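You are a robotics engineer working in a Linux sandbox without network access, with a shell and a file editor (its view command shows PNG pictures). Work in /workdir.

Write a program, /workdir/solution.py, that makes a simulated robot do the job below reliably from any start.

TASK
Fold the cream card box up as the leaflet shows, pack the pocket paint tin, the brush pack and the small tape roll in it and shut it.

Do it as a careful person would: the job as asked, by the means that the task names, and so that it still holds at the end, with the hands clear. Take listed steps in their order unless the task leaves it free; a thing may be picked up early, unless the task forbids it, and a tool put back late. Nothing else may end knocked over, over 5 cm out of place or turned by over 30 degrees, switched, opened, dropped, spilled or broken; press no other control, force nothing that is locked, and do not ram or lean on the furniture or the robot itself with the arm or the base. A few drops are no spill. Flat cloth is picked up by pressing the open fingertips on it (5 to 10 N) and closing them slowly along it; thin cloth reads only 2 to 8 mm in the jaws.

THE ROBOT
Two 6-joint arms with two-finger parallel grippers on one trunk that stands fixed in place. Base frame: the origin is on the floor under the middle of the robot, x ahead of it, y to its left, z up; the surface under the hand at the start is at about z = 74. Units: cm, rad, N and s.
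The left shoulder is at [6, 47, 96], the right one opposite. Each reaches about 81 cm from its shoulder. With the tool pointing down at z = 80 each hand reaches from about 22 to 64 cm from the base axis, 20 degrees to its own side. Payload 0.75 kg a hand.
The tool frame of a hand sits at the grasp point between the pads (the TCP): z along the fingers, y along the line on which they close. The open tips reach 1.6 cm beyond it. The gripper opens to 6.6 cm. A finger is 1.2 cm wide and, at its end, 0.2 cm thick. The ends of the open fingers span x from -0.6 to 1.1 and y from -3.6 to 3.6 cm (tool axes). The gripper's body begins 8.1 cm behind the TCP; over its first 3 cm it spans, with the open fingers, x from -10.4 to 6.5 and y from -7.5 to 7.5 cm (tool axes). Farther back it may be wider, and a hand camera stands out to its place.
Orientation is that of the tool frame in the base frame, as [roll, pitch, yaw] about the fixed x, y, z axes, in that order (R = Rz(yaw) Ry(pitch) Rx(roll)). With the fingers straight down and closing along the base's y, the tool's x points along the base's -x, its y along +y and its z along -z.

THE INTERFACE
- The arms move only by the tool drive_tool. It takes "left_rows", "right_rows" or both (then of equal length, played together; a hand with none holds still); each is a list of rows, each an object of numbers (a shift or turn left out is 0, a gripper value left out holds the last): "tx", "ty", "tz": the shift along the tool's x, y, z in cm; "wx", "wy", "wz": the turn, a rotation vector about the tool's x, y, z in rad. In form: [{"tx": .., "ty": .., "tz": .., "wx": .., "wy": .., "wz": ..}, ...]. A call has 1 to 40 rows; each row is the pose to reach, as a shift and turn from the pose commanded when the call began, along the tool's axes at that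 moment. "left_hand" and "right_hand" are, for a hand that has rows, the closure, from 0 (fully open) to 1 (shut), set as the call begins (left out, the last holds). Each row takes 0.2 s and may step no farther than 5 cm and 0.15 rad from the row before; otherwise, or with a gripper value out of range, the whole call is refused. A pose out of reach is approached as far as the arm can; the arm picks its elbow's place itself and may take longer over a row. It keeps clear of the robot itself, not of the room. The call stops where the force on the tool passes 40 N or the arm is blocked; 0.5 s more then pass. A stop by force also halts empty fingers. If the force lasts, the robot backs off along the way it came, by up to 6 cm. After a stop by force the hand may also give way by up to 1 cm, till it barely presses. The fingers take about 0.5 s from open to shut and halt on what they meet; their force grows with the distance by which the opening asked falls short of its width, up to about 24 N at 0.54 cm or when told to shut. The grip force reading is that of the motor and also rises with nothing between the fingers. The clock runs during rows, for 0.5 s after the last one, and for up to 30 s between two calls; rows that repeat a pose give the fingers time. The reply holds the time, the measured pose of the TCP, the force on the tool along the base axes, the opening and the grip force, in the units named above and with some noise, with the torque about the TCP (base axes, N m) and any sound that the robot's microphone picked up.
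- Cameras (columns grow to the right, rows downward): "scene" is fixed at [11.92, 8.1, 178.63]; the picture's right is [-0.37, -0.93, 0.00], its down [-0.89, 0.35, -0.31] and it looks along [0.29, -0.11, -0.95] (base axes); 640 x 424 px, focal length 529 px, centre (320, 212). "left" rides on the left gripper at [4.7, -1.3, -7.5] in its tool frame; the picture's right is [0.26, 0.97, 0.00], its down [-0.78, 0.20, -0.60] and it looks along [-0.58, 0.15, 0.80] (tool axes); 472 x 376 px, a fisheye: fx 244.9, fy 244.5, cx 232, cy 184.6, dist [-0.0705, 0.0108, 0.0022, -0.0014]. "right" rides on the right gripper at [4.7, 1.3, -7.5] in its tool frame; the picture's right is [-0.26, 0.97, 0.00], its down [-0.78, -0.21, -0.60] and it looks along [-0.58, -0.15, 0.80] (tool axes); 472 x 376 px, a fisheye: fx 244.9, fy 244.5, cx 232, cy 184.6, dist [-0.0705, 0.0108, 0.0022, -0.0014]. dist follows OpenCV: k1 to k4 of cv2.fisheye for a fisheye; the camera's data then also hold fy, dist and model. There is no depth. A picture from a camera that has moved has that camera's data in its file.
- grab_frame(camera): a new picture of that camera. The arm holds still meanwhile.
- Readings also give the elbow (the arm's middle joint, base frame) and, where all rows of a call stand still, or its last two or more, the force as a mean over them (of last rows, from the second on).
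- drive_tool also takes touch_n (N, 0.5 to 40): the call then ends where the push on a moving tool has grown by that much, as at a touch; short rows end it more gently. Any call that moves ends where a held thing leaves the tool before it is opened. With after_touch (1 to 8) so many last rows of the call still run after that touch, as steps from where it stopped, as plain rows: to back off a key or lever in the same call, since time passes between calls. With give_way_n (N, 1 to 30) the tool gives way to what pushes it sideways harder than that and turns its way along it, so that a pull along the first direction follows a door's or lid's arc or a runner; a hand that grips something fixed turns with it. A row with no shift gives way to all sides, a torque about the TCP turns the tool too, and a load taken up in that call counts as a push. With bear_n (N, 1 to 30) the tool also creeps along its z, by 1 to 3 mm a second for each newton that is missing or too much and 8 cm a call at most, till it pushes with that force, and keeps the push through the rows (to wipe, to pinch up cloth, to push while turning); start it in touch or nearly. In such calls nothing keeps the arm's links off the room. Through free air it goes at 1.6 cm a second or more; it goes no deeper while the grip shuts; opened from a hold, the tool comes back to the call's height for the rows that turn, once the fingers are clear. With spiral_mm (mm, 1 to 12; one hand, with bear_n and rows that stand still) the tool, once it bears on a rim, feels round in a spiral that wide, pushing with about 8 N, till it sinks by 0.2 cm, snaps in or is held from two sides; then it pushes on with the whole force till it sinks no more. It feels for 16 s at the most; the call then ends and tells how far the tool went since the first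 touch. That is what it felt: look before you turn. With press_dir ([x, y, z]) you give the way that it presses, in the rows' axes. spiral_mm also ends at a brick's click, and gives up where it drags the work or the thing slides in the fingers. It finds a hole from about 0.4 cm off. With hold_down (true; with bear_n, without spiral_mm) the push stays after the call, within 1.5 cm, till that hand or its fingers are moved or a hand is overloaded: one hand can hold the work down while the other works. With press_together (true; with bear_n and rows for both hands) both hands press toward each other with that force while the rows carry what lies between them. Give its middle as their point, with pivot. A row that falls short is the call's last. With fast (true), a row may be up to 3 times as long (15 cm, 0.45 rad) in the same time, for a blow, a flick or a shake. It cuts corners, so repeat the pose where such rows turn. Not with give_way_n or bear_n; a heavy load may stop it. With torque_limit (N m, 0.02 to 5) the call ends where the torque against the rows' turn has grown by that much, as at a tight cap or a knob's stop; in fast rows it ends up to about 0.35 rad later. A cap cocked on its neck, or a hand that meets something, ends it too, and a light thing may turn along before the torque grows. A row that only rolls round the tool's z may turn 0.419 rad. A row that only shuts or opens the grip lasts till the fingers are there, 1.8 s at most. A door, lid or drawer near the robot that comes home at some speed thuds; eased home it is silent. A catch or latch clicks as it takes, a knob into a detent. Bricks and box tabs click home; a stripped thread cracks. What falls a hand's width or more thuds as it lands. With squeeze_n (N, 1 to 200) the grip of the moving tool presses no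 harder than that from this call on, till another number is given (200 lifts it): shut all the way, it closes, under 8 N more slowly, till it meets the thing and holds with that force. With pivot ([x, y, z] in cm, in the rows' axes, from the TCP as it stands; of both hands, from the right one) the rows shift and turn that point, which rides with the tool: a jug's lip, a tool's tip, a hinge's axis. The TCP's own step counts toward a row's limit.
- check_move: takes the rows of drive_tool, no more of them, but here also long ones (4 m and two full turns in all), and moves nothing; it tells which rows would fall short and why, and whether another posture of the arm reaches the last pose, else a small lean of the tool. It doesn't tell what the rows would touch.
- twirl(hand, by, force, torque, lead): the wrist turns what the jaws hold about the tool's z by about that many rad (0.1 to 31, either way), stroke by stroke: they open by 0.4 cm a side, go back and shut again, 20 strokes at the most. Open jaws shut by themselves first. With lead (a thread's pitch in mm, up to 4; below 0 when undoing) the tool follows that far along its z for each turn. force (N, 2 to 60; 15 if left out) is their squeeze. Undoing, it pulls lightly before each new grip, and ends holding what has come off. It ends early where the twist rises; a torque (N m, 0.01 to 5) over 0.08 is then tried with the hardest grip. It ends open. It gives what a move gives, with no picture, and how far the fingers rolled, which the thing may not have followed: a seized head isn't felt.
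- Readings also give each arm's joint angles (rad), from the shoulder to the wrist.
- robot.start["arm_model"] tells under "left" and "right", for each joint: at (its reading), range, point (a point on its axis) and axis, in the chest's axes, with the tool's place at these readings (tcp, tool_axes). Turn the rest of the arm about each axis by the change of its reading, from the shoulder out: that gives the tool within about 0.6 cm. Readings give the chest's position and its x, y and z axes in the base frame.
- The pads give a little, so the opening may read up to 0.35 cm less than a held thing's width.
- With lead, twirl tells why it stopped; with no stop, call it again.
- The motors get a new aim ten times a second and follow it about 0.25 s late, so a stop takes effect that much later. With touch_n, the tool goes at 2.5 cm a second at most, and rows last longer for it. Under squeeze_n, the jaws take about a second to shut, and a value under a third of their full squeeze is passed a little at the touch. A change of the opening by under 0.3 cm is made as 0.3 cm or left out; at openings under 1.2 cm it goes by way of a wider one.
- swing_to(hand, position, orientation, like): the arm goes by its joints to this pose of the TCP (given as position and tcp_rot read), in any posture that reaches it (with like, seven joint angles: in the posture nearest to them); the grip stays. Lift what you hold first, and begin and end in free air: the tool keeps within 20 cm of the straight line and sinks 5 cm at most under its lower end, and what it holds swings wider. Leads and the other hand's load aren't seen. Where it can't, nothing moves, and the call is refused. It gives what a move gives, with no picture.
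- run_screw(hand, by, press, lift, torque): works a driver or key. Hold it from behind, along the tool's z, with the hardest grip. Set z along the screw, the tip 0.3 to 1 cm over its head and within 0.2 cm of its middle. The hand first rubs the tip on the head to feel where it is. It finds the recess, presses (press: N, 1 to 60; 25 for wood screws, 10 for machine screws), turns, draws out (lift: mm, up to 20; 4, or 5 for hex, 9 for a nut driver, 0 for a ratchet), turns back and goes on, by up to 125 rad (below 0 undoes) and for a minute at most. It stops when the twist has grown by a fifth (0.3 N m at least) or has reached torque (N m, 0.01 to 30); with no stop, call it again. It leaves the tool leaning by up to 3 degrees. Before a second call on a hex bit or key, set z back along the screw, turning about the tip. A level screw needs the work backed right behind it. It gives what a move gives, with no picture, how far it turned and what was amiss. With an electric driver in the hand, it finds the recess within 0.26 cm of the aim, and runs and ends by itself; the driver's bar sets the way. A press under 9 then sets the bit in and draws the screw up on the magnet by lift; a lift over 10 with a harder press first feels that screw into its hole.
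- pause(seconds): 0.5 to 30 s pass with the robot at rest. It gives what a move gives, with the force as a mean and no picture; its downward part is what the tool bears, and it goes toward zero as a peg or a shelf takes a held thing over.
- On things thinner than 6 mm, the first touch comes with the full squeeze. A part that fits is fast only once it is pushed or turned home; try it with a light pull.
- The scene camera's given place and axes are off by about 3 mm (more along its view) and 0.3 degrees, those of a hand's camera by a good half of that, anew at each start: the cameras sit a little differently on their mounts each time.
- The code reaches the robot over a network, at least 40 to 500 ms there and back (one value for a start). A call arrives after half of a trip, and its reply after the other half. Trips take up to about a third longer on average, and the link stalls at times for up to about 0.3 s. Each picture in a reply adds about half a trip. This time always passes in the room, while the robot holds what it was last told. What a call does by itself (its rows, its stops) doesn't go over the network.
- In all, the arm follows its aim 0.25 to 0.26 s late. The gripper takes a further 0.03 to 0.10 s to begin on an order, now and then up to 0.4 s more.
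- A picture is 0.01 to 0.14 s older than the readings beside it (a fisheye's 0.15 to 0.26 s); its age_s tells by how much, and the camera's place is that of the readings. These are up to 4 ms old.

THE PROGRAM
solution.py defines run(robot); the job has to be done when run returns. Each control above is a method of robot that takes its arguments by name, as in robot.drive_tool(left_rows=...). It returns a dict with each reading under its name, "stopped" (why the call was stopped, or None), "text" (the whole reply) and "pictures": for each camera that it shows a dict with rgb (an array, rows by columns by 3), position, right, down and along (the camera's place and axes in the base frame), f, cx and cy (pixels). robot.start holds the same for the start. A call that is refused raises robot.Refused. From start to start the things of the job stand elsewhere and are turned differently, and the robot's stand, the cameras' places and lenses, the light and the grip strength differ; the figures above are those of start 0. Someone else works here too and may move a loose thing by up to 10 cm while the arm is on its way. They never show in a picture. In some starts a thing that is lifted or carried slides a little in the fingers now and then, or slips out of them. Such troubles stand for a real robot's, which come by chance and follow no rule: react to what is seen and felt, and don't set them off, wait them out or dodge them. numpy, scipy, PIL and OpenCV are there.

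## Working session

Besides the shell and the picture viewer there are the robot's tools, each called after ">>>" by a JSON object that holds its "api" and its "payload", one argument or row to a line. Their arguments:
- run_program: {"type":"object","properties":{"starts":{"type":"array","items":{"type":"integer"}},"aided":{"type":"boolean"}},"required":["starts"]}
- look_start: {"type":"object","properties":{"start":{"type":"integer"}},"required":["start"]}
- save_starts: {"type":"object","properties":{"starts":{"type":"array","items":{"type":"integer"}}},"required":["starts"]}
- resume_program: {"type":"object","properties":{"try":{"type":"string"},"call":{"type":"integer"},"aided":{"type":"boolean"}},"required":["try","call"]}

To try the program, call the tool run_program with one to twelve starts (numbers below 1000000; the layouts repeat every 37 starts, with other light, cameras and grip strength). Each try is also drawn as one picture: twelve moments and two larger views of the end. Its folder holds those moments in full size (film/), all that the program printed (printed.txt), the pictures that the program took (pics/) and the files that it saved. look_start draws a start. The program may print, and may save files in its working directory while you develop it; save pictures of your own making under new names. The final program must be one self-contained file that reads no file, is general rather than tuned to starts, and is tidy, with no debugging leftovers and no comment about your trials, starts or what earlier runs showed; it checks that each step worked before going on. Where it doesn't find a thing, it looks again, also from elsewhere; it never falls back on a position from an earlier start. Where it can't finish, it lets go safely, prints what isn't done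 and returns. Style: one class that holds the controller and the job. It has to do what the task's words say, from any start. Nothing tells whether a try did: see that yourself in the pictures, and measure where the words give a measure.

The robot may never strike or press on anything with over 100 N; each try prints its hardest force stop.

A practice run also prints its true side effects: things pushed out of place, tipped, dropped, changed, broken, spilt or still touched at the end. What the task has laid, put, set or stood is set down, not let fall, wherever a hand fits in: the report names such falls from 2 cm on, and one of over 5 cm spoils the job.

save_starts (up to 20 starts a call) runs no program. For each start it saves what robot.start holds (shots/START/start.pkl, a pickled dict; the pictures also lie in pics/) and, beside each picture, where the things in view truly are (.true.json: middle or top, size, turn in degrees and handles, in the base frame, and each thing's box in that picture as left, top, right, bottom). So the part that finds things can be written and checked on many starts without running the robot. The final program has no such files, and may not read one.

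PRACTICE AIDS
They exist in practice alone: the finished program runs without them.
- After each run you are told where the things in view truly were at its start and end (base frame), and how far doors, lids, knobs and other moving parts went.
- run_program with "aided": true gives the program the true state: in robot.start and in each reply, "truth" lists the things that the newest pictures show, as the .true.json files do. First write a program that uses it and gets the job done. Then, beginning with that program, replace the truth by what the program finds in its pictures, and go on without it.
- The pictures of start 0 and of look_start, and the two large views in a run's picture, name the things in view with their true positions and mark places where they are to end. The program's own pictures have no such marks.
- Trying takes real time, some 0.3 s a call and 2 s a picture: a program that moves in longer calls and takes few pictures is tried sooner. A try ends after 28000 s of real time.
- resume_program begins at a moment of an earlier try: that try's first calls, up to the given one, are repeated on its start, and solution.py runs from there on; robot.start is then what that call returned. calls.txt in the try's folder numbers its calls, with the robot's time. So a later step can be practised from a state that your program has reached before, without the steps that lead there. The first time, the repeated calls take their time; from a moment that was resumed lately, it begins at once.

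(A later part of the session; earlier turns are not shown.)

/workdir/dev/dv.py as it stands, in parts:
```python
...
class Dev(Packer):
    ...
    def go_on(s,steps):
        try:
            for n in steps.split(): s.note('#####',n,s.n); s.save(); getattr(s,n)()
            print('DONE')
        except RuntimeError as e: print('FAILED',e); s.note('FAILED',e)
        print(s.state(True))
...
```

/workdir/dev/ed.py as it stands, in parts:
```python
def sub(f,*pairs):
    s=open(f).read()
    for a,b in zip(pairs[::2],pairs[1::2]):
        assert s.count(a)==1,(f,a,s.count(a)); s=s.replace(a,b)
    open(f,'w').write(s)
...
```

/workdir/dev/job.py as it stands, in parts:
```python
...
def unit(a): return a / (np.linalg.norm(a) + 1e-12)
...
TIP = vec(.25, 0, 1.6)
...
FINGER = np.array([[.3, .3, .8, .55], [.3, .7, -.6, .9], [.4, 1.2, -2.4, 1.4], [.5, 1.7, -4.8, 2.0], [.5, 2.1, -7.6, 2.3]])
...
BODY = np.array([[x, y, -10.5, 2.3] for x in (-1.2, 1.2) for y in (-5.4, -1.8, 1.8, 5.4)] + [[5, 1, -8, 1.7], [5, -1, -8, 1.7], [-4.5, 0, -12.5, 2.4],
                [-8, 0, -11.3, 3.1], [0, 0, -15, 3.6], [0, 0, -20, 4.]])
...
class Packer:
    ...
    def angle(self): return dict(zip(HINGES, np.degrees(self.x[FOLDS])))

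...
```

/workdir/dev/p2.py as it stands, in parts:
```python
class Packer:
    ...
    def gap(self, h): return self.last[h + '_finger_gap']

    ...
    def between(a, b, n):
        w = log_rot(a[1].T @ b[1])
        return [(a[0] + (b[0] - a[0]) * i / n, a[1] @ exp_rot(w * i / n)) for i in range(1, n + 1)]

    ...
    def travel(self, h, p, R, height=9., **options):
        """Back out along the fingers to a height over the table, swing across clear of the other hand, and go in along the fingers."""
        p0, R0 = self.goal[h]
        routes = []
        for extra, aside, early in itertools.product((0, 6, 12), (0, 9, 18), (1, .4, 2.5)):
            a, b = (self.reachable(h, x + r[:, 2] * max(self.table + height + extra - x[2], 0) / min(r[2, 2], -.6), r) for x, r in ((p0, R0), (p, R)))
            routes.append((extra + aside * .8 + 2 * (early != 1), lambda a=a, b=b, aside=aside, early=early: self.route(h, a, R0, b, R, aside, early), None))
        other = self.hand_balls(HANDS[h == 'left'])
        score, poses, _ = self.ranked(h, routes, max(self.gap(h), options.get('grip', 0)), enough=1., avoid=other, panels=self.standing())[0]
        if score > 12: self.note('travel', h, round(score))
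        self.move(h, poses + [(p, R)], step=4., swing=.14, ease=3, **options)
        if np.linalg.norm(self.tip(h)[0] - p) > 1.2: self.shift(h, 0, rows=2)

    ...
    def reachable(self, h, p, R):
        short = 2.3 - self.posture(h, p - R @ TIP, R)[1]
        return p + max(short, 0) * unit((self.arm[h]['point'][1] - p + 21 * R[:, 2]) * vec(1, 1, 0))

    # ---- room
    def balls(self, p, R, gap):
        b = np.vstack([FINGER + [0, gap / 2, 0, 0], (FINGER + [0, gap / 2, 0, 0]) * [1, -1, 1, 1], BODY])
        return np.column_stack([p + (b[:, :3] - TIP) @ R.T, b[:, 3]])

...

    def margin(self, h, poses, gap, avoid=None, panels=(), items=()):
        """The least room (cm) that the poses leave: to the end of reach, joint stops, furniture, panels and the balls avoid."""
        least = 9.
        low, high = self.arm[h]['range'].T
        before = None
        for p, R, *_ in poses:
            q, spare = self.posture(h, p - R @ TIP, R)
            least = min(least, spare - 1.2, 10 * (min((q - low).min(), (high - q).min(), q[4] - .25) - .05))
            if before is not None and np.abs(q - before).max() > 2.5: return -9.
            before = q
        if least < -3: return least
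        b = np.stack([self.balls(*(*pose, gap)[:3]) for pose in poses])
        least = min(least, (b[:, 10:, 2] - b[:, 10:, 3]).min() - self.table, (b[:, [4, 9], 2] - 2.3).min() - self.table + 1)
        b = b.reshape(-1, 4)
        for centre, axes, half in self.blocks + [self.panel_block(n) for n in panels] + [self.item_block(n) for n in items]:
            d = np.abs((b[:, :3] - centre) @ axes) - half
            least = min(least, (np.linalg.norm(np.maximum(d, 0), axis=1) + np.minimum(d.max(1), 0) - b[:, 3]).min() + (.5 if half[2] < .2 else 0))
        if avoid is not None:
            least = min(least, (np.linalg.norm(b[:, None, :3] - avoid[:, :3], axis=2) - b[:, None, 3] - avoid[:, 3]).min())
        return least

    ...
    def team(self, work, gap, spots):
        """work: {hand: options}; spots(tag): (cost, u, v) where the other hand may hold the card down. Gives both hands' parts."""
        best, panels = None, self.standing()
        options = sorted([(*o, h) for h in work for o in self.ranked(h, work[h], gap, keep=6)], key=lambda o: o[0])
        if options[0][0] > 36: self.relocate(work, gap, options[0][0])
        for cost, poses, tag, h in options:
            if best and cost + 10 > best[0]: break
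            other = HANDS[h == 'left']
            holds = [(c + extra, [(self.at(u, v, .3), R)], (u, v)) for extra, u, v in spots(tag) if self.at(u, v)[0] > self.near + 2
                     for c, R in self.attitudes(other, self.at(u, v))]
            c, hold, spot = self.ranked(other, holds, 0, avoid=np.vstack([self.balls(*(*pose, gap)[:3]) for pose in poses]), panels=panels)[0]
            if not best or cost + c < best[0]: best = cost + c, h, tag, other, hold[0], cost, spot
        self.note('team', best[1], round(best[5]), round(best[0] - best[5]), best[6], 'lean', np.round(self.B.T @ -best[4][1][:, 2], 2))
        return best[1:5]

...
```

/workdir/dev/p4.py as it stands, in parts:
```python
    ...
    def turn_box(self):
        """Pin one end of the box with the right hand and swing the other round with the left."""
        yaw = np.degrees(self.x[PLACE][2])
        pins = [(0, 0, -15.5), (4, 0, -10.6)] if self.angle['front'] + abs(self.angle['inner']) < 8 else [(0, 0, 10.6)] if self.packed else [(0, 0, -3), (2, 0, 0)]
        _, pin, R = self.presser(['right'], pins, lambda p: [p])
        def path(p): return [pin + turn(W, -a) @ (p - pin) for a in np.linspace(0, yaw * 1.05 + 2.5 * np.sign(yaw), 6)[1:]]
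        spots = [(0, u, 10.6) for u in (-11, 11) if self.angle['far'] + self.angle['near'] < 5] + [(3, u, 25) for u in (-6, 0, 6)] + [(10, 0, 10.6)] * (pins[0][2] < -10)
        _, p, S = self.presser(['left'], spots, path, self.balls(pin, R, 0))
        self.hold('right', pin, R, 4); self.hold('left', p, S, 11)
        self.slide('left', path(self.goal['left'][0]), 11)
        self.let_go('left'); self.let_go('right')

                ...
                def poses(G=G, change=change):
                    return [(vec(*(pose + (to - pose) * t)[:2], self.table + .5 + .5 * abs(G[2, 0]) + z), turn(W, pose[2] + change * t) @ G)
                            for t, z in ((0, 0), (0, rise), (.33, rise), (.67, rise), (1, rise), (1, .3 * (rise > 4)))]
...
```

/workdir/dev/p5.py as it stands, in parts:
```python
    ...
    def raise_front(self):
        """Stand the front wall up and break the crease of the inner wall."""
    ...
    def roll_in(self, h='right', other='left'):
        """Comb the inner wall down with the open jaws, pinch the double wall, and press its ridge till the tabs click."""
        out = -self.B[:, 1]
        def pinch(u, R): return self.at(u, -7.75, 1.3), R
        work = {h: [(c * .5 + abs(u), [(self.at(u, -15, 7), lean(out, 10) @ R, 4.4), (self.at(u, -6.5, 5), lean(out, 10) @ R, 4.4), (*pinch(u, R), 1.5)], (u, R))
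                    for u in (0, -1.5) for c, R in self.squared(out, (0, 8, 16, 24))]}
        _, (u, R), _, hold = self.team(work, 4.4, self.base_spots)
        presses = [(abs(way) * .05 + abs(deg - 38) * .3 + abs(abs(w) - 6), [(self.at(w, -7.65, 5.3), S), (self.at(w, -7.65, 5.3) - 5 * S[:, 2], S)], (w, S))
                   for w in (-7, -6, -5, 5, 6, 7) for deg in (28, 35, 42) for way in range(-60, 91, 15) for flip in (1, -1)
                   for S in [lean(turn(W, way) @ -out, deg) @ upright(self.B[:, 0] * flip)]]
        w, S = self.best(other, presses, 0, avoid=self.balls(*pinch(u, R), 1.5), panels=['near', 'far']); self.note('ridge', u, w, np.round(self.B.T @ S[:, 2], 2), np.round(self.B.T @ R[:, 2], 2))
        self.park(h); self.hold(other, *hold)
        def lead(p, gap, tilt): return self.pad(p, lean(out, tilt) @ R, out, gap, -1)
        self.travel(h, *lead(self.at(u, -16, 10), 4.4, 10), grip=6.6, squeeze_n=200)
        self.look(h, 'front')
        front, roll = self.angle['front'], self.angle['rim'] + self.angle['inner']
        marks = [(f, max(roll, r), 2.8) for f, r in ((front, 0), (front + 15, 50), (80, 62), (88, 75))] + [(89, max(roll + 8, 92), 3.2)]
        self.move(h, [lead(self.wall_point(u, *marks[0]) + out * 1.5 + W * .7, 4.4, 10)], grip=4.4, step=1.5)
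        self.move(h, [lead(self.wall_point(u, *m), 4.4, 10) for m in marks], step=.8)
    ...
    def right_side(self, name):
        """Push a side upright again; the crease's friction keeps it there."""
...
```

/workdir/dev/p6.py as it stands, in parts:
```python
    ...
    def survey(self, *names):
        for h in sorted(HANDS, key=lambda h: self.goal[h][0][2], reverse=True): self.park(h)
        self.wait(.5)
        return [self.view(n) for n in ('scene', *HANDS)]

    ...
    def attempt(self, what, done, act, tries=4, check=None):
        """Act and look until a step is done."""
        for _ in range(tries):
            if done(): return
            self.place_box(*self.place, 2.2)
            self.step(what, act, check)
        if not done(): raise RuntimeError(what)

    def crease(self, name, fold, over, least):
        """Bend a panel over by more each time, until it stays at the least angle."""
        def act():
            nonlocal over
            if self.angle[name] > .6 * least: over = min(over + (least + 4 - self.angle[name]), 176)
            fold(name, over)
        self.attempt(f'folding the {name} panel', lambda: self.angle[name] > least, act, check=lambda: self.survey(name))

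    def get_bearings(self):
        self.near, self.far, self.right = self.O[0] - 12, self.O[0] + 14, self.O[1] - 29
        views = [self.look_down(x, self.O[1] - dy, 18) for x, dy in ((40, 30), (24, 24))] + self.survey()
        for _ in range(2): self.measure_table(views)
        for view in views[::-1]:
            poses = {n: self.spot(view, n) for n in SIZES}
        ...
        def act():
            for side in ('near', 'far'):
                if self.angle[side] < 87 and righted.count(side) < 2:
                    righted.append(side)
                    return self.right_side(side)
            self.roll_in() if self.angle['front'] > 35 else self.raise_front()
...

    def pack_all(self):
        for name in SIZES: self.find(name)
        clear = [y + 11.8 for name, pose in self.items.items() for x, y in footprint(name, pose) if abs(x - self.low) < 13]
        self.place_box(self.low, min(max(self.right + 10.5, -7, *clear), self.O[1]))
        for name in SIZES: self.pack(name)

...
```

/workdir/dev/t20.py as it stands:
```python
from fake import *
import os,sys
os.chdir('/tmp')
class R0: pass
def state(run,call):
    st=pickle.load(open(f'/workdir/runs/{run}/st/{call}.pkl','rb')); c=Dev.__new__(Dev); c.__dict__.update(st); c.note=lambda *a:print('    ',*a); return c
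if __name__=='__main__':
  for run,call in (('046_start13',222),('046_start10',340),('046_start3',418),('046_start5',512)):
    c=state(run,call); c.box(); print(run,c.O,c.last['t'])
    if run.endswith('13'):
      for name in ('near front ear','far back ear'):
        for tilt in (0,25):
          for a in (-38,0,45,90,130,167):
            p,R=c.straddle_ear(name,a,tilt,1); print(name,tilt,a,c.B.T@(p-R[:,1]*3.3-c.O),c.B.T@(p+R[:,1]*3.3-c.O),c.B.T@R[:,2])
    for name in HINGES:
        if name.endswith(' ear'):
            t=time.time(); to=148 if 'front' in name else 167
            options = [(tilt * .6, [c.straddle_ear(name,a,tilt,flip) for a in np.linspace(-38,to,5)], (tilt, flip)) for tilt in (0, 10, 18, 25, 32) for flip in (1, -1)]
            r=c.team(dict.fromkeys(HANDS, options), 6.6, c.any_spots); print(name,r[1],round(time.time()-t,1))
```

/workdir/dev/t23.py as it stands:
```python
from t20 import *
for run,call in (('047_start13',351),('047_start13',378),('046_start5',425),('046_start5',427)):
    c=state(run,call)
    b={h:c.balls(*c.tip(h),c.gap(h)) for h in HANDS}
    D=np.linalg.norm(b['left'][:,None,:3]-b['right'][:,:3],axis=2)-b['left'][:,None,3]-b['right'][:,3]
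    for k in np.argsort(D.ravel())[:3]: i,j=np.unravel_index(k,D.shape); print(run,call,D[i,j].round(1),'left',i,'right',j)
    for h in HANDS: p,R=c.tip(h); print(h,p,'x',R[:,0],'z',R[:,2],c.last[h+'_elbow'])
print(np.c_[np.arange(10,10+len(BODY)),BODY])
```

```bash
cd /workdir/dev; cat > e3.py <<'EOF'
from ed import sub, between
between('p2.py', "    def balls(self, p, R, gap):", "    def margin(", '''    def elbow(self, h, wrist):
        shoulder, elbow, end = self.arm[h]['point'][[1, 2, 4]]
        upper, fore, r = np.linalg.norm([elbow - shoulder, end - elbow, wrist - shoulder], axis=1)
        d = (wrist - shoulder) / r; along = min((upper**2 + r * r - fore**2) / (2 * r), upper)
        return shoulder + d * along + unit(W - d * d[2]) * np.sqrt(max(upper**2 - along**2, 0))

    def balls(self, h, p, R, gap):
        """Balls (x, y, z, radius) that fill the fingers, the hand's body and the forearm."""
        b = np.vstack([FINGER + [0, gap / 2, 0, 0], (FINGER + [0, gap / 2, 0, 0]) * [1, -1, 1, 1], BODY])
        wrist = p - 21.6 * R[:, 2]; forearm = wrist + np.outer((.16, .33, .5, .7), self.elbow(h, wrist) - wrist)
        return np.column_stack([np.vstack([p + (b[:, :3] - TIP) @ R.T, forearm]), np.r_[b[:, 3], [4.2] * 4]])

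    def arm_balls(self, h):
        p, R = self.goal[h]; wrist = p - 21.6 * R[:, 2]; elbow = self.elbow(h, wrist)
        return np.column_stack([np.vstack([np.linspace(wrist, elbow, 9), np.linspace(elbow, self.arm[h]['point'][1], 7)]), np.full(16, 5.)])

    def hand_balls(self, h): return self.balls(h, *self.goal[h], self.gap(h))

    def lifted(self, p, R, height=9.): return p + R[:, 2] * max(self.table + height - p[2], 0) / min(R[2, 2], -.6)

    def swept(self, h, poses, gap):
        """The room that a hand takes in poses, and over the first and the last of them."""
        ends = [(self.lifted(p, R), R, *rest) for p, R, *rest in (poses[0], poses[-1])]
        return np.vstack([self.balls(h, *(*pose, gap)[:3]) for pose in poses + ends])

''')
sub('p2.py', "b = np.stack([self.balls(*(*pose, gap)[:3]) for pose in poses])", "b = np.stack([self.balls(h, *(*pose, gap)[:3]) for pose in poses])",
 "avoid=np.vstack([self.balls(*(*pose, gap)[:3]) for pose in poses]), panels=panels)[0]", "avoid=self.swept(h, poses, gap), panels=panels)[0]",
 "a, b = (self.reachable(h, x + r[:, 2] * max(self.table + height + extra - x[2], 0) / min(r[2, 2], -.6), r) for x, r in ((p0, R0), (p, R)))",
 "a, b = (self.reachable(h, self.lifted(x, r, height + extra), r) for x, r in ((p0, R0), (p, R)))")
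sub('p4.py', "self.balls(pin, R, 0)", "self.balls('right', pin, R, 0)")
sub('p5.py', "avoid=self.balls(*pinch(u, R), 1.5)", "avoid=self.balls(h, *pinch(u, R), 1.5)")
between('p6.py', "        def act():\n            for side in ('near', 'far'):", "    def pack_all", '''        def act():
            if self.angle['front'] < 35: return self.raise_front()
            for side in ('near', 'far'):
                if self.angle[side] < 84 and righted.count(side) < 2:
                    righted.append(side)
                    return self.right_side(side)
            self.roll_in()
        righted = []
        self.attempt('folding the front wall', locked, act, 10, lambda: self.survey('near', 'far', 'front'))

''')
EOF
python3 e3.py; ./mk; cat > ../solution.py <<'EOF'
import sys; sys.path.insert(0,'/workdir/dev')
from dv import *
def run(robot):
    c=Dev(robot,[('047_start13',525),('046_start10',340),('046_start3',418),('046_start5',512)]); c.digits=0
    c.go_on('pack_all fold_lid shut_lid' if c.n==525 else 'fold_ears fold_front pack_all fold_lid shut_lid')
EOF
python3 t23.py | grep "^04"; python3 t20.py | grep -v "^near front ear [02]\|^far back ear [02]"
```

```text
046_start13 [39.4  1.1 74. ] 485.5
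     team right 0 13 (4, 4) lean [0.07 0.2  0.98]
near front ear (0, -1) 1.8
     team left 0 13 (4, -4) lean [ 0.07 -0.2   0.98]
near back ear (0, 1) 1.9
     team right 19 27 (0, 16) lean [0. 0. 1.]
far front ear (25, 1) 5.3
     team left 15 22 (-4, -4) lean [-0.12 -0.17  0.98]
far back ear (10, -1) 5.0
046_start10 [40.9  8.1 74. ] 631.7
     team right 13 5 (4, 4) lean [0. 0. 1.]
near front ear (18, 1) 9.8
     team left 0 24 (4, -4) lean [-0.09 -0.55  0.83]
near back ear (0, 1) 3.7
     relocate 316 (np.float64(8.6005813756978), (np.float64(37.50000000000002), np.float64(16.0)))
     == moving the box into reach
     presser 0Traceback (most recent call last):
  File "/workdir/dev/t23.py", line 4, in <module>
    b={h:c.balls(*c.tip(h),c.gap(h)) for h in HANDS}
         ~~~~~~~^^^^^^^^^^^^^^^^^^^^
TypeError: Packer.balls() missing 1 required positional argument: 'gap'
Traceback (most recent call last):
  File "/workdir/dev/t20.py", line 19, in <module>
    r=c.team(dict.fromkeys(HANDS, options), 6.6, c.any_spots); print(name,r[1],round(time.time()-t,1))
  File "/workdir/dev/job.py", line 352, in team
    if options[0][0] > 36: self.relocate(work, gap, options[0][0])
                           ~~~~~~~~~~~~~^^^^^^^^^^^^^^^^^^^^^^^^^^
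  File "/workdir/dev/job.py", line 765, in relocate
    self.place_box(*best[1])
    ~~~~~~~~~~~~~~^^^^^^^^^^
  File "/workdir/dev/job.py", line 748, in place_box
    self.step('moving the box into reach', self.turn_box if askew() else lambda: self.drag_box(to))
    ~~~~~~~~~^^^^^^^^^^^^^^^^^^^^^^^^^^^^^^^^^^^^^^^^^^^^^^^^^^^^^^^^^^^^^^^^^^^^^^^^^^^^^^^^^^^^^^
  File "/workdir/dev/job.py", line 1236, in step
    try: act()
         ~~~^^
  File "/workdir/dev/job.py", line 748, in <lambda>
    self.step('moving the box into reach', self.turn_box if askew() else lambda: self.drag_box(to))
                                                                                 ~~~~~~~~~~~~~^^^^
  File "/workdir/dev/job.py", line 738, in drag_box
    self.hold(h, p, R, 8)
    ~~~~~~~~~^^^^^^^^^^^^
  File "/workdir/dev/job.py", line 375, in hold
    self.travel(h, p - R[:, 2] * 7.5, R, grip=4)
    ~~~~~~~~~~~^^^^^^^^^^^^^^^^^^^^^^^^^^^^^^^^^
  File "/workdir/dev/job.py", line 242, in travel
    self.move(h, poses + [(p, R)], step=4., swing=.14, ease=3, **options)
    ~~~~~~~~~^^^^^^^^^^^^^^^^^^^^^^^^^^^^^^^^^^^^^^^^^^^^^^^^^^^^^^^^^^^^
  File "/workdir/dev/dv.py", line 57, in move
    r=super().move(*a,**k); s.save(); return r
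  File "/workdir/dev/job.py", line 210, in move
    reply = self.call('drive_tool', **{h + '_rows': table}, **options); stopped = reply['stopped']
  File "/workdir/dev/dv.py", line 43, in call
    r=super().call(name,**a); s.n+=1; s.take()
  File "/workdir/dev/job.py", line 161, in call
    reply = getattr(self.robot, name)(**args)
                    ^^^^^^^^^^
AttributeError: 'Dev' object has no attribute 'robot'
```

>>> {"api": "resume_program", "payload": {
  "try": "047_start13",
  "call": 525,
  "aided": true
}}

```text
start 13: the program ran to its end; ended at 2724 s after 689 calls; force stops 5, the hardest at 57 N; side effects: none; picture: runs/048_start13/film.png
truly, at the start (base frame, cm): cream card box middle [39.9, 2.0, 74.1], turned 0.0 degrees; pocket paint tin middle [62.4, -29.0, 74.8], turned -166.0 degrees; cream card box inside top [39.9, 2.2, 74.3], turned 0.0 degrees; brush pack middle [41.8, -26.2, 74.8], turned 32.0 degrees; small tape roll middle [28.0, -22.1, 74.9], turned 157.0 degrees; cream card box left side middle [28.8, 2.1, 74.1], turned to 0.0 degrees (shut 90.0, open 0.0); cream card box front wall middle [39.9, -8.6, 74.1], turned to -0.0 degrees (shut 90.0, open 0.0); cream card box back wall middle [39.9, 12.7, 74.1], turned to -0.0 degrees (shut 90.0, open 0.0); cream card box left front ear middle [28.8, -8.7, 74.1], turned to -0.0 degrees (shut 90.0, open 0.0); cream card box left back ear middle [28.8, 12.7, 74.1], turned to 0.0 degrees (shut 90.0, open 0.0); cream card box wall top middle [39.9, -11.4, 74.1], turned to -0.0 degrees (shut 90.0, open 0.0); cream card box right side middle [51.0, 2.0, 74.1], turned to 0.0 degrees (shut 90.0, open 0.0); cream card box inner wall middle [39.9, -14.1, 74.1], turned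 to 0.0 degrees (shut 90.0, open 0.0); cream card box right front ear middle [51.0, -8.7, 74.1], turned to -0.0 degrees (shut 90.0, open 0.0); cream card box right back ear middle [51.0, 12.6, 74.1], turned to 0.0 degrees (shut 90.0, open 0.0); cream card box lid middle [40.0, 22.8, 74.1], turned to 0.0 degrees (shut 90.0, open 0.0)
truly, at the end (base frame, cm): cream card box middle [37.8, -7.8, 74.1], turned 4.0 degrees; pocket paint tin middle [34.6, -9.5, 75.1], turned 92.0 degrees; cream card box inside top [37.8, -7.7, 74.3], turned 4.0 degrees; brush pack middle [36.9, -2.8, 75.1], turned 4.0 degrees; small tape roll middle [41.0, -9.1, 75.2], turned 157.0 degrees; cream card box wall top middle [38.4, -15.7, 79.0], turned to 92.1 degrees (shut 90.0, open 0.0); cream card box front wall middle [38.4, -16.0, 76.6], turned to 89.4 degrees (shut 90.0, open 0.0); cream card box inner wall middle [38.4, -15.3, 76.6], turned to 87.1 degrees (shut 90.0, open 0.0); cream card box lid middle [37.1, 2.1, 85.2], turned to 54.9 degrees (shut 90.0, open 0.0); grey paint pot middle [30.5, 43.8, 75.2], turned 90.0 degrees; cream card box lid flap middle [37.2, 0.6, 94.7], turned to -13.9 degrees (shut 90.0, open 0.0); violet paint pot middle [37.1, 43.8, 75.2], turned 90.0 degrees; cream card box left lid wing middle [29.5, -0.3, 85.2], turned to 102.9 degrees (shut 90.0, open 0.0); ochre paint pot middle [43.7, 43.8, 75.2], turned 90.0 degrees; cream card box left side middle [29.2, -8.5, 76.6], turned to 89.8 degrees (shut 90.0, open 0.0); cream card box back wall middle [37.1, 2.0, 75.9], turned to 46.7 degrees (shut 90.0, open 0.0)
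truly, parts that move: cream card box left side turns from 90 (shut) to 0 (open) degrees: 0 at the start, 0 to 93.6 on the way, 89.8 at the end; cream card box front wall turns from 90 (shut) to 0 (open) degrees: -0 at the start, -0 to 90.6 on the way, 89.4 at the end; cream card box back wall turns from 90 (shut) to 0 (open) degrees: -0 at the start, -1.2 to 90.7 on the way, 46.7 at the end; cream card box left front ear turns from 90 (shut) to 0 (open) degrees: -0 at the start, -38 to 148.1 on the way, 89.6 at the end; cream card box left back ear turns from 90 (shut) to 0 (open) degrees: 0 at the start, -38 to 159.1 on the way, 88.5 at the end; cream card box wall top turns from 90 (shut) to 0 (open) degrees: -0 at the start, -1 to 94 on the way, 92.1 at the end; cream card box right side turns from 90 (shut) to 0 (open) degrees: 0 at the start, 0 to 93.1 on the way, 91.4 at the end; cream card box inner wall turns from 90 (shut) to 0 (open) degrees: 0 at the start, 0 to 126.6 on the way, 87.1 at the end
('047_start13', 525)
FAILED shutting the lid
N=90.0 fr=89.0 bk=47.0 nf=90.0 nb=88.0 rim=92.0 F=91.0 in=87.0 ff=90.0 fb=90.0 lid=55.0 flap=-14.0 nw=103.0 fw=96.0 B=37.8,-7.8,0.0/4/0
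```

```bash
cd /workdir/dev; ./ls_ 048; W=190 ./lq 048_start13
```

```text
/workdir/runs/048_start13
 [pack_all]
534 move -> N=90 fr=89 nf=90 nb=93 rim=93 F=92 in=86 ff=90 fb=96 B=38.2,-6.4,0/4/0
556 packing the brush pack -> B=38.2,-6.3,0/4/0
581 packing the paint tin ->
602 packing the paint tin ->
626 packing the tape roll -> [fold_lid]
646 move -> in=87 B=39.2,-7.1,0/3/0
665 near wing -> rim=92 nw=67 B=38.7,-6.9,0/4/0
721 near wing
721 move -> B=41.1,-6.6,0/2/0 {BACK OFF the box has been brought into reach} ->
749 near wing -> nw=104 B=39.8,-6,0/-1/0
791 move -> B=41.5,-6.3,0/-2/0
809 far wing {BACK OFF the far wing panel stays flat} -> B=43.6,-6.3,0/7/0
872 far wing -> nb=92 fw=96 B=46.4,-5,0/21/0
948 move -> nb=93 B=44.8,-6.1,0/6/0
977 move -> B=40.4,-6.3,0/13/0
995 move -> F=91 nw=103 B=39.5,-7,0/4/0
1024 move -> B=38.4,-6.8,0/6/0
1042 flap -> flap=64 B=37.6,-7.5,0/4/0 [shut_lid]
1093 shutting the lid -> bk=51 nb=88 fb=90 lid=57 flap=-14 B=37.5,-7,0/4/0
1148 shutting the lid {BACK OFF stopped in row 20 (left hand): the force on the tool passed i} {gauge right [ 0.02 0.12 -0.23 0.29 -0.28 -0.4 ]} {gauge left [-0.57 0.12 -0.64 0.7 -1.39 -0.03]} -> bk=49 lid=56 B=37.6,-7.3,0/4/0
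1170 shutting the lid {BACK OFF stopped in row 19 (left hand): the force on the tool passed i} {gauge right [ 0.14 0.08 -0.2 0.43 -0.38 -0.4 ]} {gauge left [-0.34 0. -0.27 1.28 -1.57 0.08]} -> bk=48 B=37.7,-7.6,0/4/0
1192 shutting the lid {BACK OFF stopped in row 21 (left hand): the force on the tool passed i} {gauge right [ 0.09 0.06 -0.1 0.51 -0.36 -0.4 ]} {gauge left [-0.23 0.04 -0.86 1.09 -1.03 0.36]} -> bk=47 lid=55 B=37.8,-7.8,0/4/0 {FAILED shutting the lid}
/workdir/runs/048_start13
    ##### pack_all 525
    fit paint tin right [ 62.15 -28.81  16.39  -0.44] 0.12 36
    spot brush pack right [ 41.7 -25.9  33.1] err [-0.1  0.3] 1 tilt 0
    fit paint tin right [ 61.67 -28.37  22.64  -0.71] 0.23 36
    == moving the box into reach
    presser 0
    STATE N=90 fr=89 nf=90 nb=93 rim=93 F=92 in=86 ff=90 fb=96 B=38.2,-6.4,0/4/0
    == packing the brush pack
    grasp brush pack 1 [ 0.  0. -1.] -29
    STATE N=90 fr=89 nf=90 nb=93 rim=93 F=92 in=86 ff=90 fb=96 B=38.2,-6.3,0/4/0
    spot paint tin right [ 62.1 -29.1  15.3] err [-0.3 -0.1] 1 tilt 0
    == packing the paint tin
    grasp paint tin 128 [ 0.54  0.1  -0.83] 79
    best right 190
    STATE N=90 fr=89 nf=90 nb=93 rim=93 F=92 in=86 ff=90 fb=96 B=38.2,-6.3,0/4/0
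    == packing the paint tin
    grasp paint tin 20 [ 0.39 -0.1  -0.92] -101
    STATE N=90 fr=89 nf=90 nb=93 rim=93 F=92 in=86 ff=90 fb=96 B=38.2,-6.3,0/4/0
    == packing the tape roll
    grasp tape roll 0 [ 0.  0. -1.] 0
    STATE N=90 fr=89 nf=90 nb=93 rim=93 F=92 in=86 ff=90 fb=96 B=38.2,-6.3,0/4/0
    fit brush pack right [ 37.38  -1.39 178.9   -0.2 ] 0.25 30
    ##### fold_lid 646
    == moving the box into reach
    presser 3
#653  l -0.1,16.3,0.3 e-0.1,0.3,-0 F1,1,12 g0 | in=87
    STATE N=90 fr=89 nf=90 nb=93 rim=93 F=92 in=87 ff=90 fb=96 B=39.2,-7.1,0/3/0
    == folding the near wing panel
    team right 33 16 ((5), 24) lean [0.04 0.2  0.98]
    near wing 22.3 20 [30]
#682  r -9.1,22.3,1.8 e-0.1,0.1,-0.5 F-11,10,-7 g6.6 | nw=13
#683 wait | nw=16 B=38.9,-6.9,0.1/3/0
#684  r -8.2,22.4,3.6 e0.4,0.2,0.5 F-13,-6,-1 g6.6 | nw=41
#685 wait | nw=64
#686  r -5.6,21.8,5.1 e2.3,-0.4,1.2 F-2,-4,-4 g6.6 | nw=32
#692  r -11.8,20,1.3 e-0.1,0,0.3 F-6,-11,5 g3.3 | nw=25
#693  r -8.8,20.2,2.8 e-0.7,0.2,0.2 F-12,-14,5 g3.4 | nw=59
#694  r -6.3,20.7,2.2 e-2.1,0.7,-0.1 F-14,-13,9 g3.4 | nw=111
#695 wait | nw=121
    bent 107
#696  r -6.4,20.1,2.5 e-1.1,0.1,-0.6 F5,18,-5 g3.4 | nw=106
#697 wait | nw=105
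    bent 96
#698  r -6.7,20,2.6 e-0.9,-0,-0.7 F6,15,-5 g3.4 | nw=98
#699 wait | nw=97
    bent 90
#700  r -6.8,19.9,2.6 e-0.7,-0.1,-0.7 F7,16,-5 g3.4 | nw=93
#701 wait | nw=92
    bent 86
#702  r -6.9,19.9,2.7 e-0.6,-0.1,-0.7 F5,14,-4 g3.3 | nw=90
#703 wait | nw=89
    bent 84
#704  r -7,19.8,2.7 e-0.6,-0.2,-0.7 F7,15,-5 g3.3 | nw=88
#705 wait | nw=87
    bent 82
#706  r -7.1,19.8,2.7 e-0.5,-0.2,-0.6 F7,16,-4 g3.3 | nw=86
    bent 81
#709 wait | nw=85
    bent 81
#712  r -8.1,20.1,3.3 e0.1,0.1,0.1 F8,14,-5 g3.3 | nw=72
#713  r -10.2,-24.2,17.4 e0,0.3,0.4 F6,5,-2 g3.3 | rim=92 nw=67
    STATE N=90 fr=89 nf=90 nb=93 rim=92 F=92 in=87 ff=90 fb=96 nw=67 B=38.7,-6.9,0/4/0
    == folding the near wing panel
    relocate 62 ((10.437192941964078), ((42), (-6)))
    == moving the box into reach
    presser 0
    STATE N=90 fr=89 nf=90 nb=93 rim=92 F=92 in=87 ff=90 fb=96 nw=67 B=41.1,-6.6,0/2/0
    BACK OFF the box has been brought into reach
    STATE N=90 fr=89 nf=90 nb=93 rim=92 F=92 in=87 ff=90 fb=96 nw=67 B=41.1,-6.6,0/2/0
    == folding the near wing panel
    team right 26 17 ((5), 22) lean [0.04 0.2  0.98]
    near wing 20 20 [30]
#762  r -12.3,21.1,3.7 e-0.6,1.1,2.7 F-15,-25,22 g3.1 | nw=59 B=40.3,-6.2,0/0/0
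#763  r -7.7,19.9,2.6 e0.4,-0.1,-0 F-9,-13,1 g3.3 | nw=73 B=39.9,-5.9,0.1/-1/0
#764  r -5.2,20.1,2 e-1,0.1,-0.3 F-14,-16,6 g3.4 | nw=140
#765 wait | nw=144
    bent 134
#766  r -5.1,20.1,1.9 e-1,0.1,-0.3 F-11,-13,6 g3.4 | nw=145
#767 wait | nw=147
    bent 138
#768  r -4.9,20,1.6 e-0.9,0,-0.4 F-13,-16,7 g3.4 | nw=155
#769 wait | nw=156
    bent 146
#770  r -4.8,20.1,1.4 e-1,0.1,-0.2 F-8,-8,7 g3.4 | nw=161
#771 wait | nw=162
    bent 153
#772  r -4.7,20.1,1.1 e-1,0.1,-0.2 F-12,-14,7 g3.4 | nw=172
    bent 163
    bent 164
    bent 165
    bent 165
#782  r -7.6,20,3.5 e0.1,0,0.1 F9,15,-4 g3.3 | nw=104
    STATE N=90 fr=89 nf=90 nb=93 rim=92 F=92 in=87 ff=90 fb=96 nw=104 B=39.8,-6,0/-1/0
    == moving the box into reach
    presser 0
    STATE N=90 fr=89 nf=90 nb=93 rim=92 F=92 in=87 ff=90 fb=96 nw=104 B=41.5,-6.3,0/-2/0
    == folding the far wing panel
    team left 9 37 ((-3), 15) lean [-0.19 -0.36  0.91]
    far wing 24.5 24.5 [20]
    BACK OFF the far wing panel stays flat
    STATE N=90 fr=89 nf=90 nb=93 rim=92 F=92 in=87 ff=90 fb=96 nw=104 B=43.6,-6.3,0/7/0
    == folding the far wing panel
    team left 1 27 ((-3), 15) lean [-0.25 -0.32  0.91]
    far wing 20 24 [10]
#895  l 9.8,20.3,1.7 e-0.1,0.1,-0.2 F2,-2,2 g6.6 | nb=92
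#909  l 7.8,22,2.2 e-0.8,0.8,0.2 F23,-5,-3 g6.6 | fw=21 B=45.4,-4.7,0.1/20/0
#910 wait | fw=23
#911  l 5.4,20.8,2.7 e-2.8,-0.4,-0.1 F5,-6,-3 g6.6 | fw=8
#920  l 9,21.1,0.9 e-0.3,0.4,0.4 F26,-7,-1 g6.6 | fw=13
#921  l 7.4,21.4,3 e-1.3,0.3,0.7 F15,-2,3 g6.6 | fw=52 B=45.7,-4.4,0.1/21/0
#922 wait | fw=67
#923  l 10,21.2,3.8 e0,0.1,-0 F-7,8,2 g6.6 | fw=35
#928  l 11.9,24.4,1.2 e0.2,-0,0.2 F1,-2,5 g3.3 | fw=24
#929  l 8.3,24.5,2.7 e0.1,0.1,0.2 F11,-8,-5 g3.4 | fw=64
#930  l 4.6,24.6,2.4 e0.3,0.2,0.1 F7,-6,4 g3.3 | fw=135
#931 wait | fw=137 B=45.8,-4.4,0.1/21/0
    bent 141
#932  l 4.3,24.6,2.1 e0.3,0.2,0.2 F4,-2,6 g3.3 | fw=142
#933 wait | fw=144
    bent 148
#934  l 4.1,24.6,1.8 e0.2,0.2,0.2 F3,-1,7 g3.3 | fw=152
#935 wait | fw=154
    bent 157
#936  l 3.9,24.6,1.4 e0.2,0.2,0 F3,-1,6 g3.3 | fw=159
#937 wait | fw=161
    bent 164
#938 wait | fw=162
#939  l 8.2,24.6,3.2 e-0,0.2,-0 F-6,6,2 g3.3 | fw=97
#940  l -2.6,36.4,17.4 e0.3,0,0.4 F4,-7,-2 g3.3 | fw=96
    STATE N=90 fr=89 nf=90 nb=92 rim=92 F=92 in=87 ff=90 fb=96 nw=104 fw=96 B=46.4,-5,0/21/0
    == moving the box into reach
    presser 22
    presser 17
#966  l 5.6,24.1,0.3 e-0.4,0.4,-0.1 F-13,10,18 g0 | nb=97 B=44.9,-6,0/6/0
#969  r -0.2,10.6,1.6 e-0.2,0,0.1 F14,12,-4 g0 | nb=93 B=44.8,-6.1,0/6/0
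    STATE N=90 fr=89 nf=90 nb=93 rim=92 F=92 in=87 ff=90 fb=96 nw=104 fw=96 B=44.8,-6.1,0/6/0
    == moving the box into reach
    presser 3
    STATE N=90 fr=89 nf=90 nb=93 rim=92 F=92 in=87 ff=90 fb=96 nw=104 fw=96 B=40.4,-6.3,0/13/0
    == moving the box into reach
    presser 7
    presser 10
#1004  l 0.1,25.4,7.6 e0.1,0.4,-0.2 F-4,6,2 g4 | nw=103
#1013  l 3.5,24.6,0.2 e-0.5,0.1,-0.1 F-15,9,17 g0 | F=91 B=39.7,-7,0/3/0
    STATE N=90 fr=89 nf=90 nb=93 rim=92 F=91 in=87 ff=90 fb=96 nw=103 fw=96 B=39.5,-7,0/4/0
    == moving the box into reach
    presser 0
    STATE N=90 fr=89 nf=90 nb=93 rim=92 F=91 in=87 ff=90 fb=96 nw=103 fw=96 B=38.4,-6.8,0/6/0
    == folding the flap panel
    team left 9 32 (-2.5, 21) lean [-0.28 -0.48  0.83]
    flap 4 0 [0]
#1059  l 4.4,28.3,2.5 e0.5,-0.5,0.5 F-2,16,-4 g6.6 | flap=28 B=37.9,-7.2,0.1/4/0
#1060 wait | flap=31 B=37.9,-7.3,0.1/3/0
#1061  l 4.4,27.5,3.5 e0.5,-0.9,0.8 F-1,9,-4 g6.6 | flap=45 B=37.8,-7.3,0.1/3/0
#1062 wait | flap=48
#1063  l 4.2,26.5,4.4 e0.3,-1.1,0.8 F-0,1,-5 g6.6 | flap=23
#1070  l 0.5,28.8,3.2 e0.4,0.5,0.6 F-2,7,-2 g3.4 | flap=58
#1071  l 0.4,26.2,3.7 e0.3,0.5,0.4 F-4,8,4 g3.3 | flap=101
#1072 wait | flap=102
    bent 106
#1073  l 0.4,26,3.5 e0.3,0.5,0.4 F-4,8,6 g3.3 | flap=104
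#1074 wait | flap=105
    bent 109
#1075  l 0.4,25.9,3.5 e0.4,0.4,0.3 F-2,5,5 g3.3 | flap=106
#1076 wait | flap=107
    bent 110
#1078 wait | flap=108
    bent 111
    bent 112
#1082 wait | flap=109
    bent 112
#1084  l 0.2,29.6,2.5 e0.1,0.1,0.3 F2,-1,4 g3.3 | flap=64
    STATE N=90 fr=89 nf=90 nb=93 rim=92 F=91 in=87 ff=90 fb=96 flap=64 nw=103 fw=96 B=37.6,-7.5,0/4/0
    ##### shut_lid 1093
    == shutting the lid
    best right 0
#1096  r 0.1,-6.9,4.9 e0.1,-0,0.2 F-3,-3,21 g0 | fr=90 rim=93
    best left 0
#1097  l 0.1,30.8,6.3 e0.1,0.2,0.4 F-5,4,3 g3 | rim=94
#1099  l 0.3,29.2,2.5 e0.3,0.1,0.3 F-2,2,3 g0.2 | flap=70 B=37.7,-7.4,0/4/0
#1100  l 0.3,17.8,19.7 e0.3,0,0.2 F-8,14,-4 g0.2 | lid=12 flap=52 B=37.7,-7.4,0.1/4/0
#1101 wait | lid=11 B=37.8,-7.4,0.1/4/0
#1102  l 0.3,25.9,12.4 e0.3,0,0.4 F9,-9,-3 g0.2 | lid=2 flap=62 B=37.7,-7.4,0.1/4/0
#1103  l -0,26,12.1 e-0,0.1,0.1 F-2,4,0 g4 | lid=-1 B=37.7,-7.4,0/4/0
    best left 0
#1107  l -0.1,33.4,3.1 e-0.1,0.4,0.1 F-5,3,4 g0 | in=86
#1111  l 0.4,23.3,9.3 e0.4,0.6,0.2 F-2,2,-5 g0 | bk=35 lid=4
#1112  l 0.7,19,13 e0.7,0.6,0.1 F-1,2,-6 g0 | bk=48 lid=8 B=37.7,-7.4,0.1/4/0
#1113  l 0.3,14.1,15.8 e0.3,0.5,0.1 F-6,7,-0 g0 | bk=63 lid=10
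#1114  l 0.5,9.9,17.3 e0.5,0.4,0 F-7,8,-1 g0 | bk=78
#1115  l 0.5,7.6,13.1 e0.5,0.3,0.1 F-4,8,3 g0 | bk=88 lid=9 B=37.8,-7.4,0/4/0
#1116  l 0.6,7.1,10.2 e0.6,0.4,0.4 F-1,3,4 g0 | bk=91 lid=11 B=37.8,-7.4,0.1/4/0
#1117  l 0.8,6.8,8.5 e0.8,0.6,0.1 F-4,10,5 g0 | nb=95 lid=21
#1118  l 0.8,5.6,7.8 e0.8,0.5,0.3 F-1,7,7 g0 | nb=96 lid=43 B=37.8,-7.5,0/4/0
#1119  r 0.1,-7,6 e0.2,-0,0.3 F-1,-0,-5 g0 | fr=89 rim=93 lid=44 B=37.6,-7.6,0/4/0
#1120  r 0,-11.9,7.2 e0.1,0.1,0.4 F8,3,-6 g0 | lid=45
#1121  l 0.5,5.1,6.9 e0.5,0.4,0.2 F-2,6,8 g0 | lid=59
    best right 0
#1122 wait | lid=61
#1124  r -0.1,-4.9,15.3 e-0.1,0.1,0.2 F0,-1,2 g5 | in=87 lid=63
#1127  r 0.1,-4.8,10.6 e0.1,0.1,0.3 F8,5,-1 g4.2 | bk=90 nb=93 lid=67 flap=69
#1128  r 0.2,-4.8,10 e0.2,-0.2,0.4 F8,2,-1 g3.4 | bk=86 nb=90 fb=92 lid=75 flap=82 B=37.7,-7.5,0/5/0
#1129  r 0.3,-5,8.8 e0.3,-0,0.3 F2,1,4 g3.3 | nb=89 fb=91 lid=80 flap=72 B=37.6,-7,0/5/0
#1130  r 0.2,-5.1,7.9 e0.2,0.1,0.4 F1,0,4 g3.3 | bk=87 lid=83 flap=66 B=37.6,-6.7,0/5/0
#1131  r 0.3,-5.2,7.1 e0.3,0.1,0.5 F2,-0,7 g3.3 | rim=92 lid=86 flap=54 B=37.6,-6.4,0/5/0
#1132  pic right | fr=90 flap=53
#1133  r -0.1,-5.8,6.8 e-0.1,0,-0 F-7,-7,1 g3.3 | fr=89 lid=85 flap=56
#1134  r -0.3,-7.2,6.6 e-0.3,0,-0.1 F-7,-6,3 g6 | bk=90 nb=90 lid=84 flap=53 B=37.6,-6.5,0/5/0
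#1135  r -0.3,-7.3,5.7 e-0.3,0,-0.2 F-3,-1,9 g6 | lid=88 flap=14 B=37.6,-6.6,0/5/0
#1136  r -0.3,-7.1,4.6 e-0.3,0.3,-0.1 F3,5,14 g6 | bk=88 nb=89 fb=90 lid=95 flap=-61
#1137 wait | flap=-67
#1139  r -0.1,-7.2,6.6 e-0.1,0.2,0.3 F-0,1,-4 g6 | bk=87 lid=87 flap=-20 B=37.5,-6.9,0/5/0
#1140  r -0.1,-7.1,14.6 e-0.1,0.3,0.3 F-1,-1,-5 g6 | bk=83 lid=64 flap=-19 B=37.5,-7,0/4/0
#1141 wait | lid=63
#1142 SURVEY r -9.1,-24,17.4 e0.2,0.4,0.4 F7,5,-1 g6 | bk=51 nb=88 lid=57 flap=-14
    STATE N=90 fr=89 bk=51 nf=90 nb=88 rim=92 F=91 in=87 ff=90 fb=90 lid=57 flap=-14 nw=103 fw=96 B=37.5,-7,0/4/0
    == shutting the lid
    best right 0
#1151  r 0.3,-7.1,4.9 e0.3,-0.2,0.2 F0,1,18 g0 | fr=90
    best left 732
    travel left 295
#1152  l -1.7,56.8,3.7 e-1.7,22.3,4.4 F6,1,5 g3 | rim=93 B=37.5,-7.1,0/4/0 stopped in row 20 (left hand): the force on the tool passed its limit at 40 N (the readings are from after the stop
    BACK OFF stopped in row 20 (left hand): the force on the tool passed its limit at 40 N (the readings are from after the stop); the commanded pose is now the measured one
#1153  r 0.5,-7,5.6 e0.2,0.1,0.3 F0,1,-5 g1.2 | fr=89 rim=92 B=37.6,-7.3,0/4/0
    gauge right [ 0.02  0.12 -0.23  0.29 -0.28 -0.4 ]
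    gauge left [-0.57  0.12 -0.64  0.7  -1.39 -0.03]
#1165  l -5.2,33.3,17 e-0,-0.2,0 F-4,5,-0 g4.2 | bk=49 lid=56
    STATE N=90 fr=89 bk=49 nf=90 nb=88 rim=92 F=91 in=87 ff=90 fb=90 lid=56 flap=-14 nw=103 fw=96 B=37.6,-7.3,0/4/0
    == shutting the lid
    best right 0
#1173  r 0.2,-7,4.9 e0.2,-0.1,0.2 F1,-0,18 g0 | fr=90
    best left 732
    travel left 292
#1174  l -2.3,56.2,4 e-2.3,21.7,4.7 F7,4,-6 g3 | rim=93 stopped in row 19 (left hand): the force on the tool passed its limit at 40 N (the readings are from after the stop); the commande
    BACK OFF stopped in row 19 (left hand): the force on the tool passed its limit at 40 N (the readings are from after the stop); the commanded pose is now the measured one
#1175  r 0.4,-6.8,5.7 e0.2,0.2,0.4 F4,1,-6 g1.2 | fr=89 rim=92 B=37.7,-7.6,0/4/0
    gauge right [ 0.14  0.08 -0.2   0.43 -0.38 -0.4 ]
    gauge left [-0.34  0.   -0.27  1.28 -1.57  0.08]
#1187  l -5,33.5,17.2 e0.3,0,0.2 F-4,6,-0 g4.2 | bk=48
    STATE N=90 fr=89 bk=48 nf=90 nb=88 rim=92 F=91 in=87 ff=90 fb=90 lid=56 flap=-14 nw=103 fw=96 B=37.7,-7.6,0/4/0
    == shutting the lid
    best right 0
#1195  r 0,-6.9,4.9 e0,-0,0.2 F-2,-2,20 g0 | fr=90
    best left 732
    travel left 289
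#1196  l -1.2,57.2,4 e-1.2,22.7,4.7 F1,-1,8 g3 | fr=89 stopped in row 21 (left hand): the force on the tool passed its limit at 42 N (the readings are from after the stop); the commande
    BACK OFF stopped in row 21 (left hand): the force on the tool passed its limit at 42 N (the readings are from after the stop); the commanded pose is now the measured one
    gauge right [ 0.09  0.06 -0.1   0.51 -0.36 -0.4 ]
    gauge left [-0.23  0.04 -0.86  1.09 -1.03  0.36]
#1209  l -5.2,33.6,17.2 e0.2,0.1,0.2 F-3,5,0 g4.2 | bk=47 lid=55
    STATE N=90 fr=89 bk=47 nf=90 nb=88 rim=92 F=91 in=87 ff=90 fb=90 lid=55 flap=-14 nw=103 fw=96 B=37.8,-7.8,0/4/0
    FAILED shutting the lid
```

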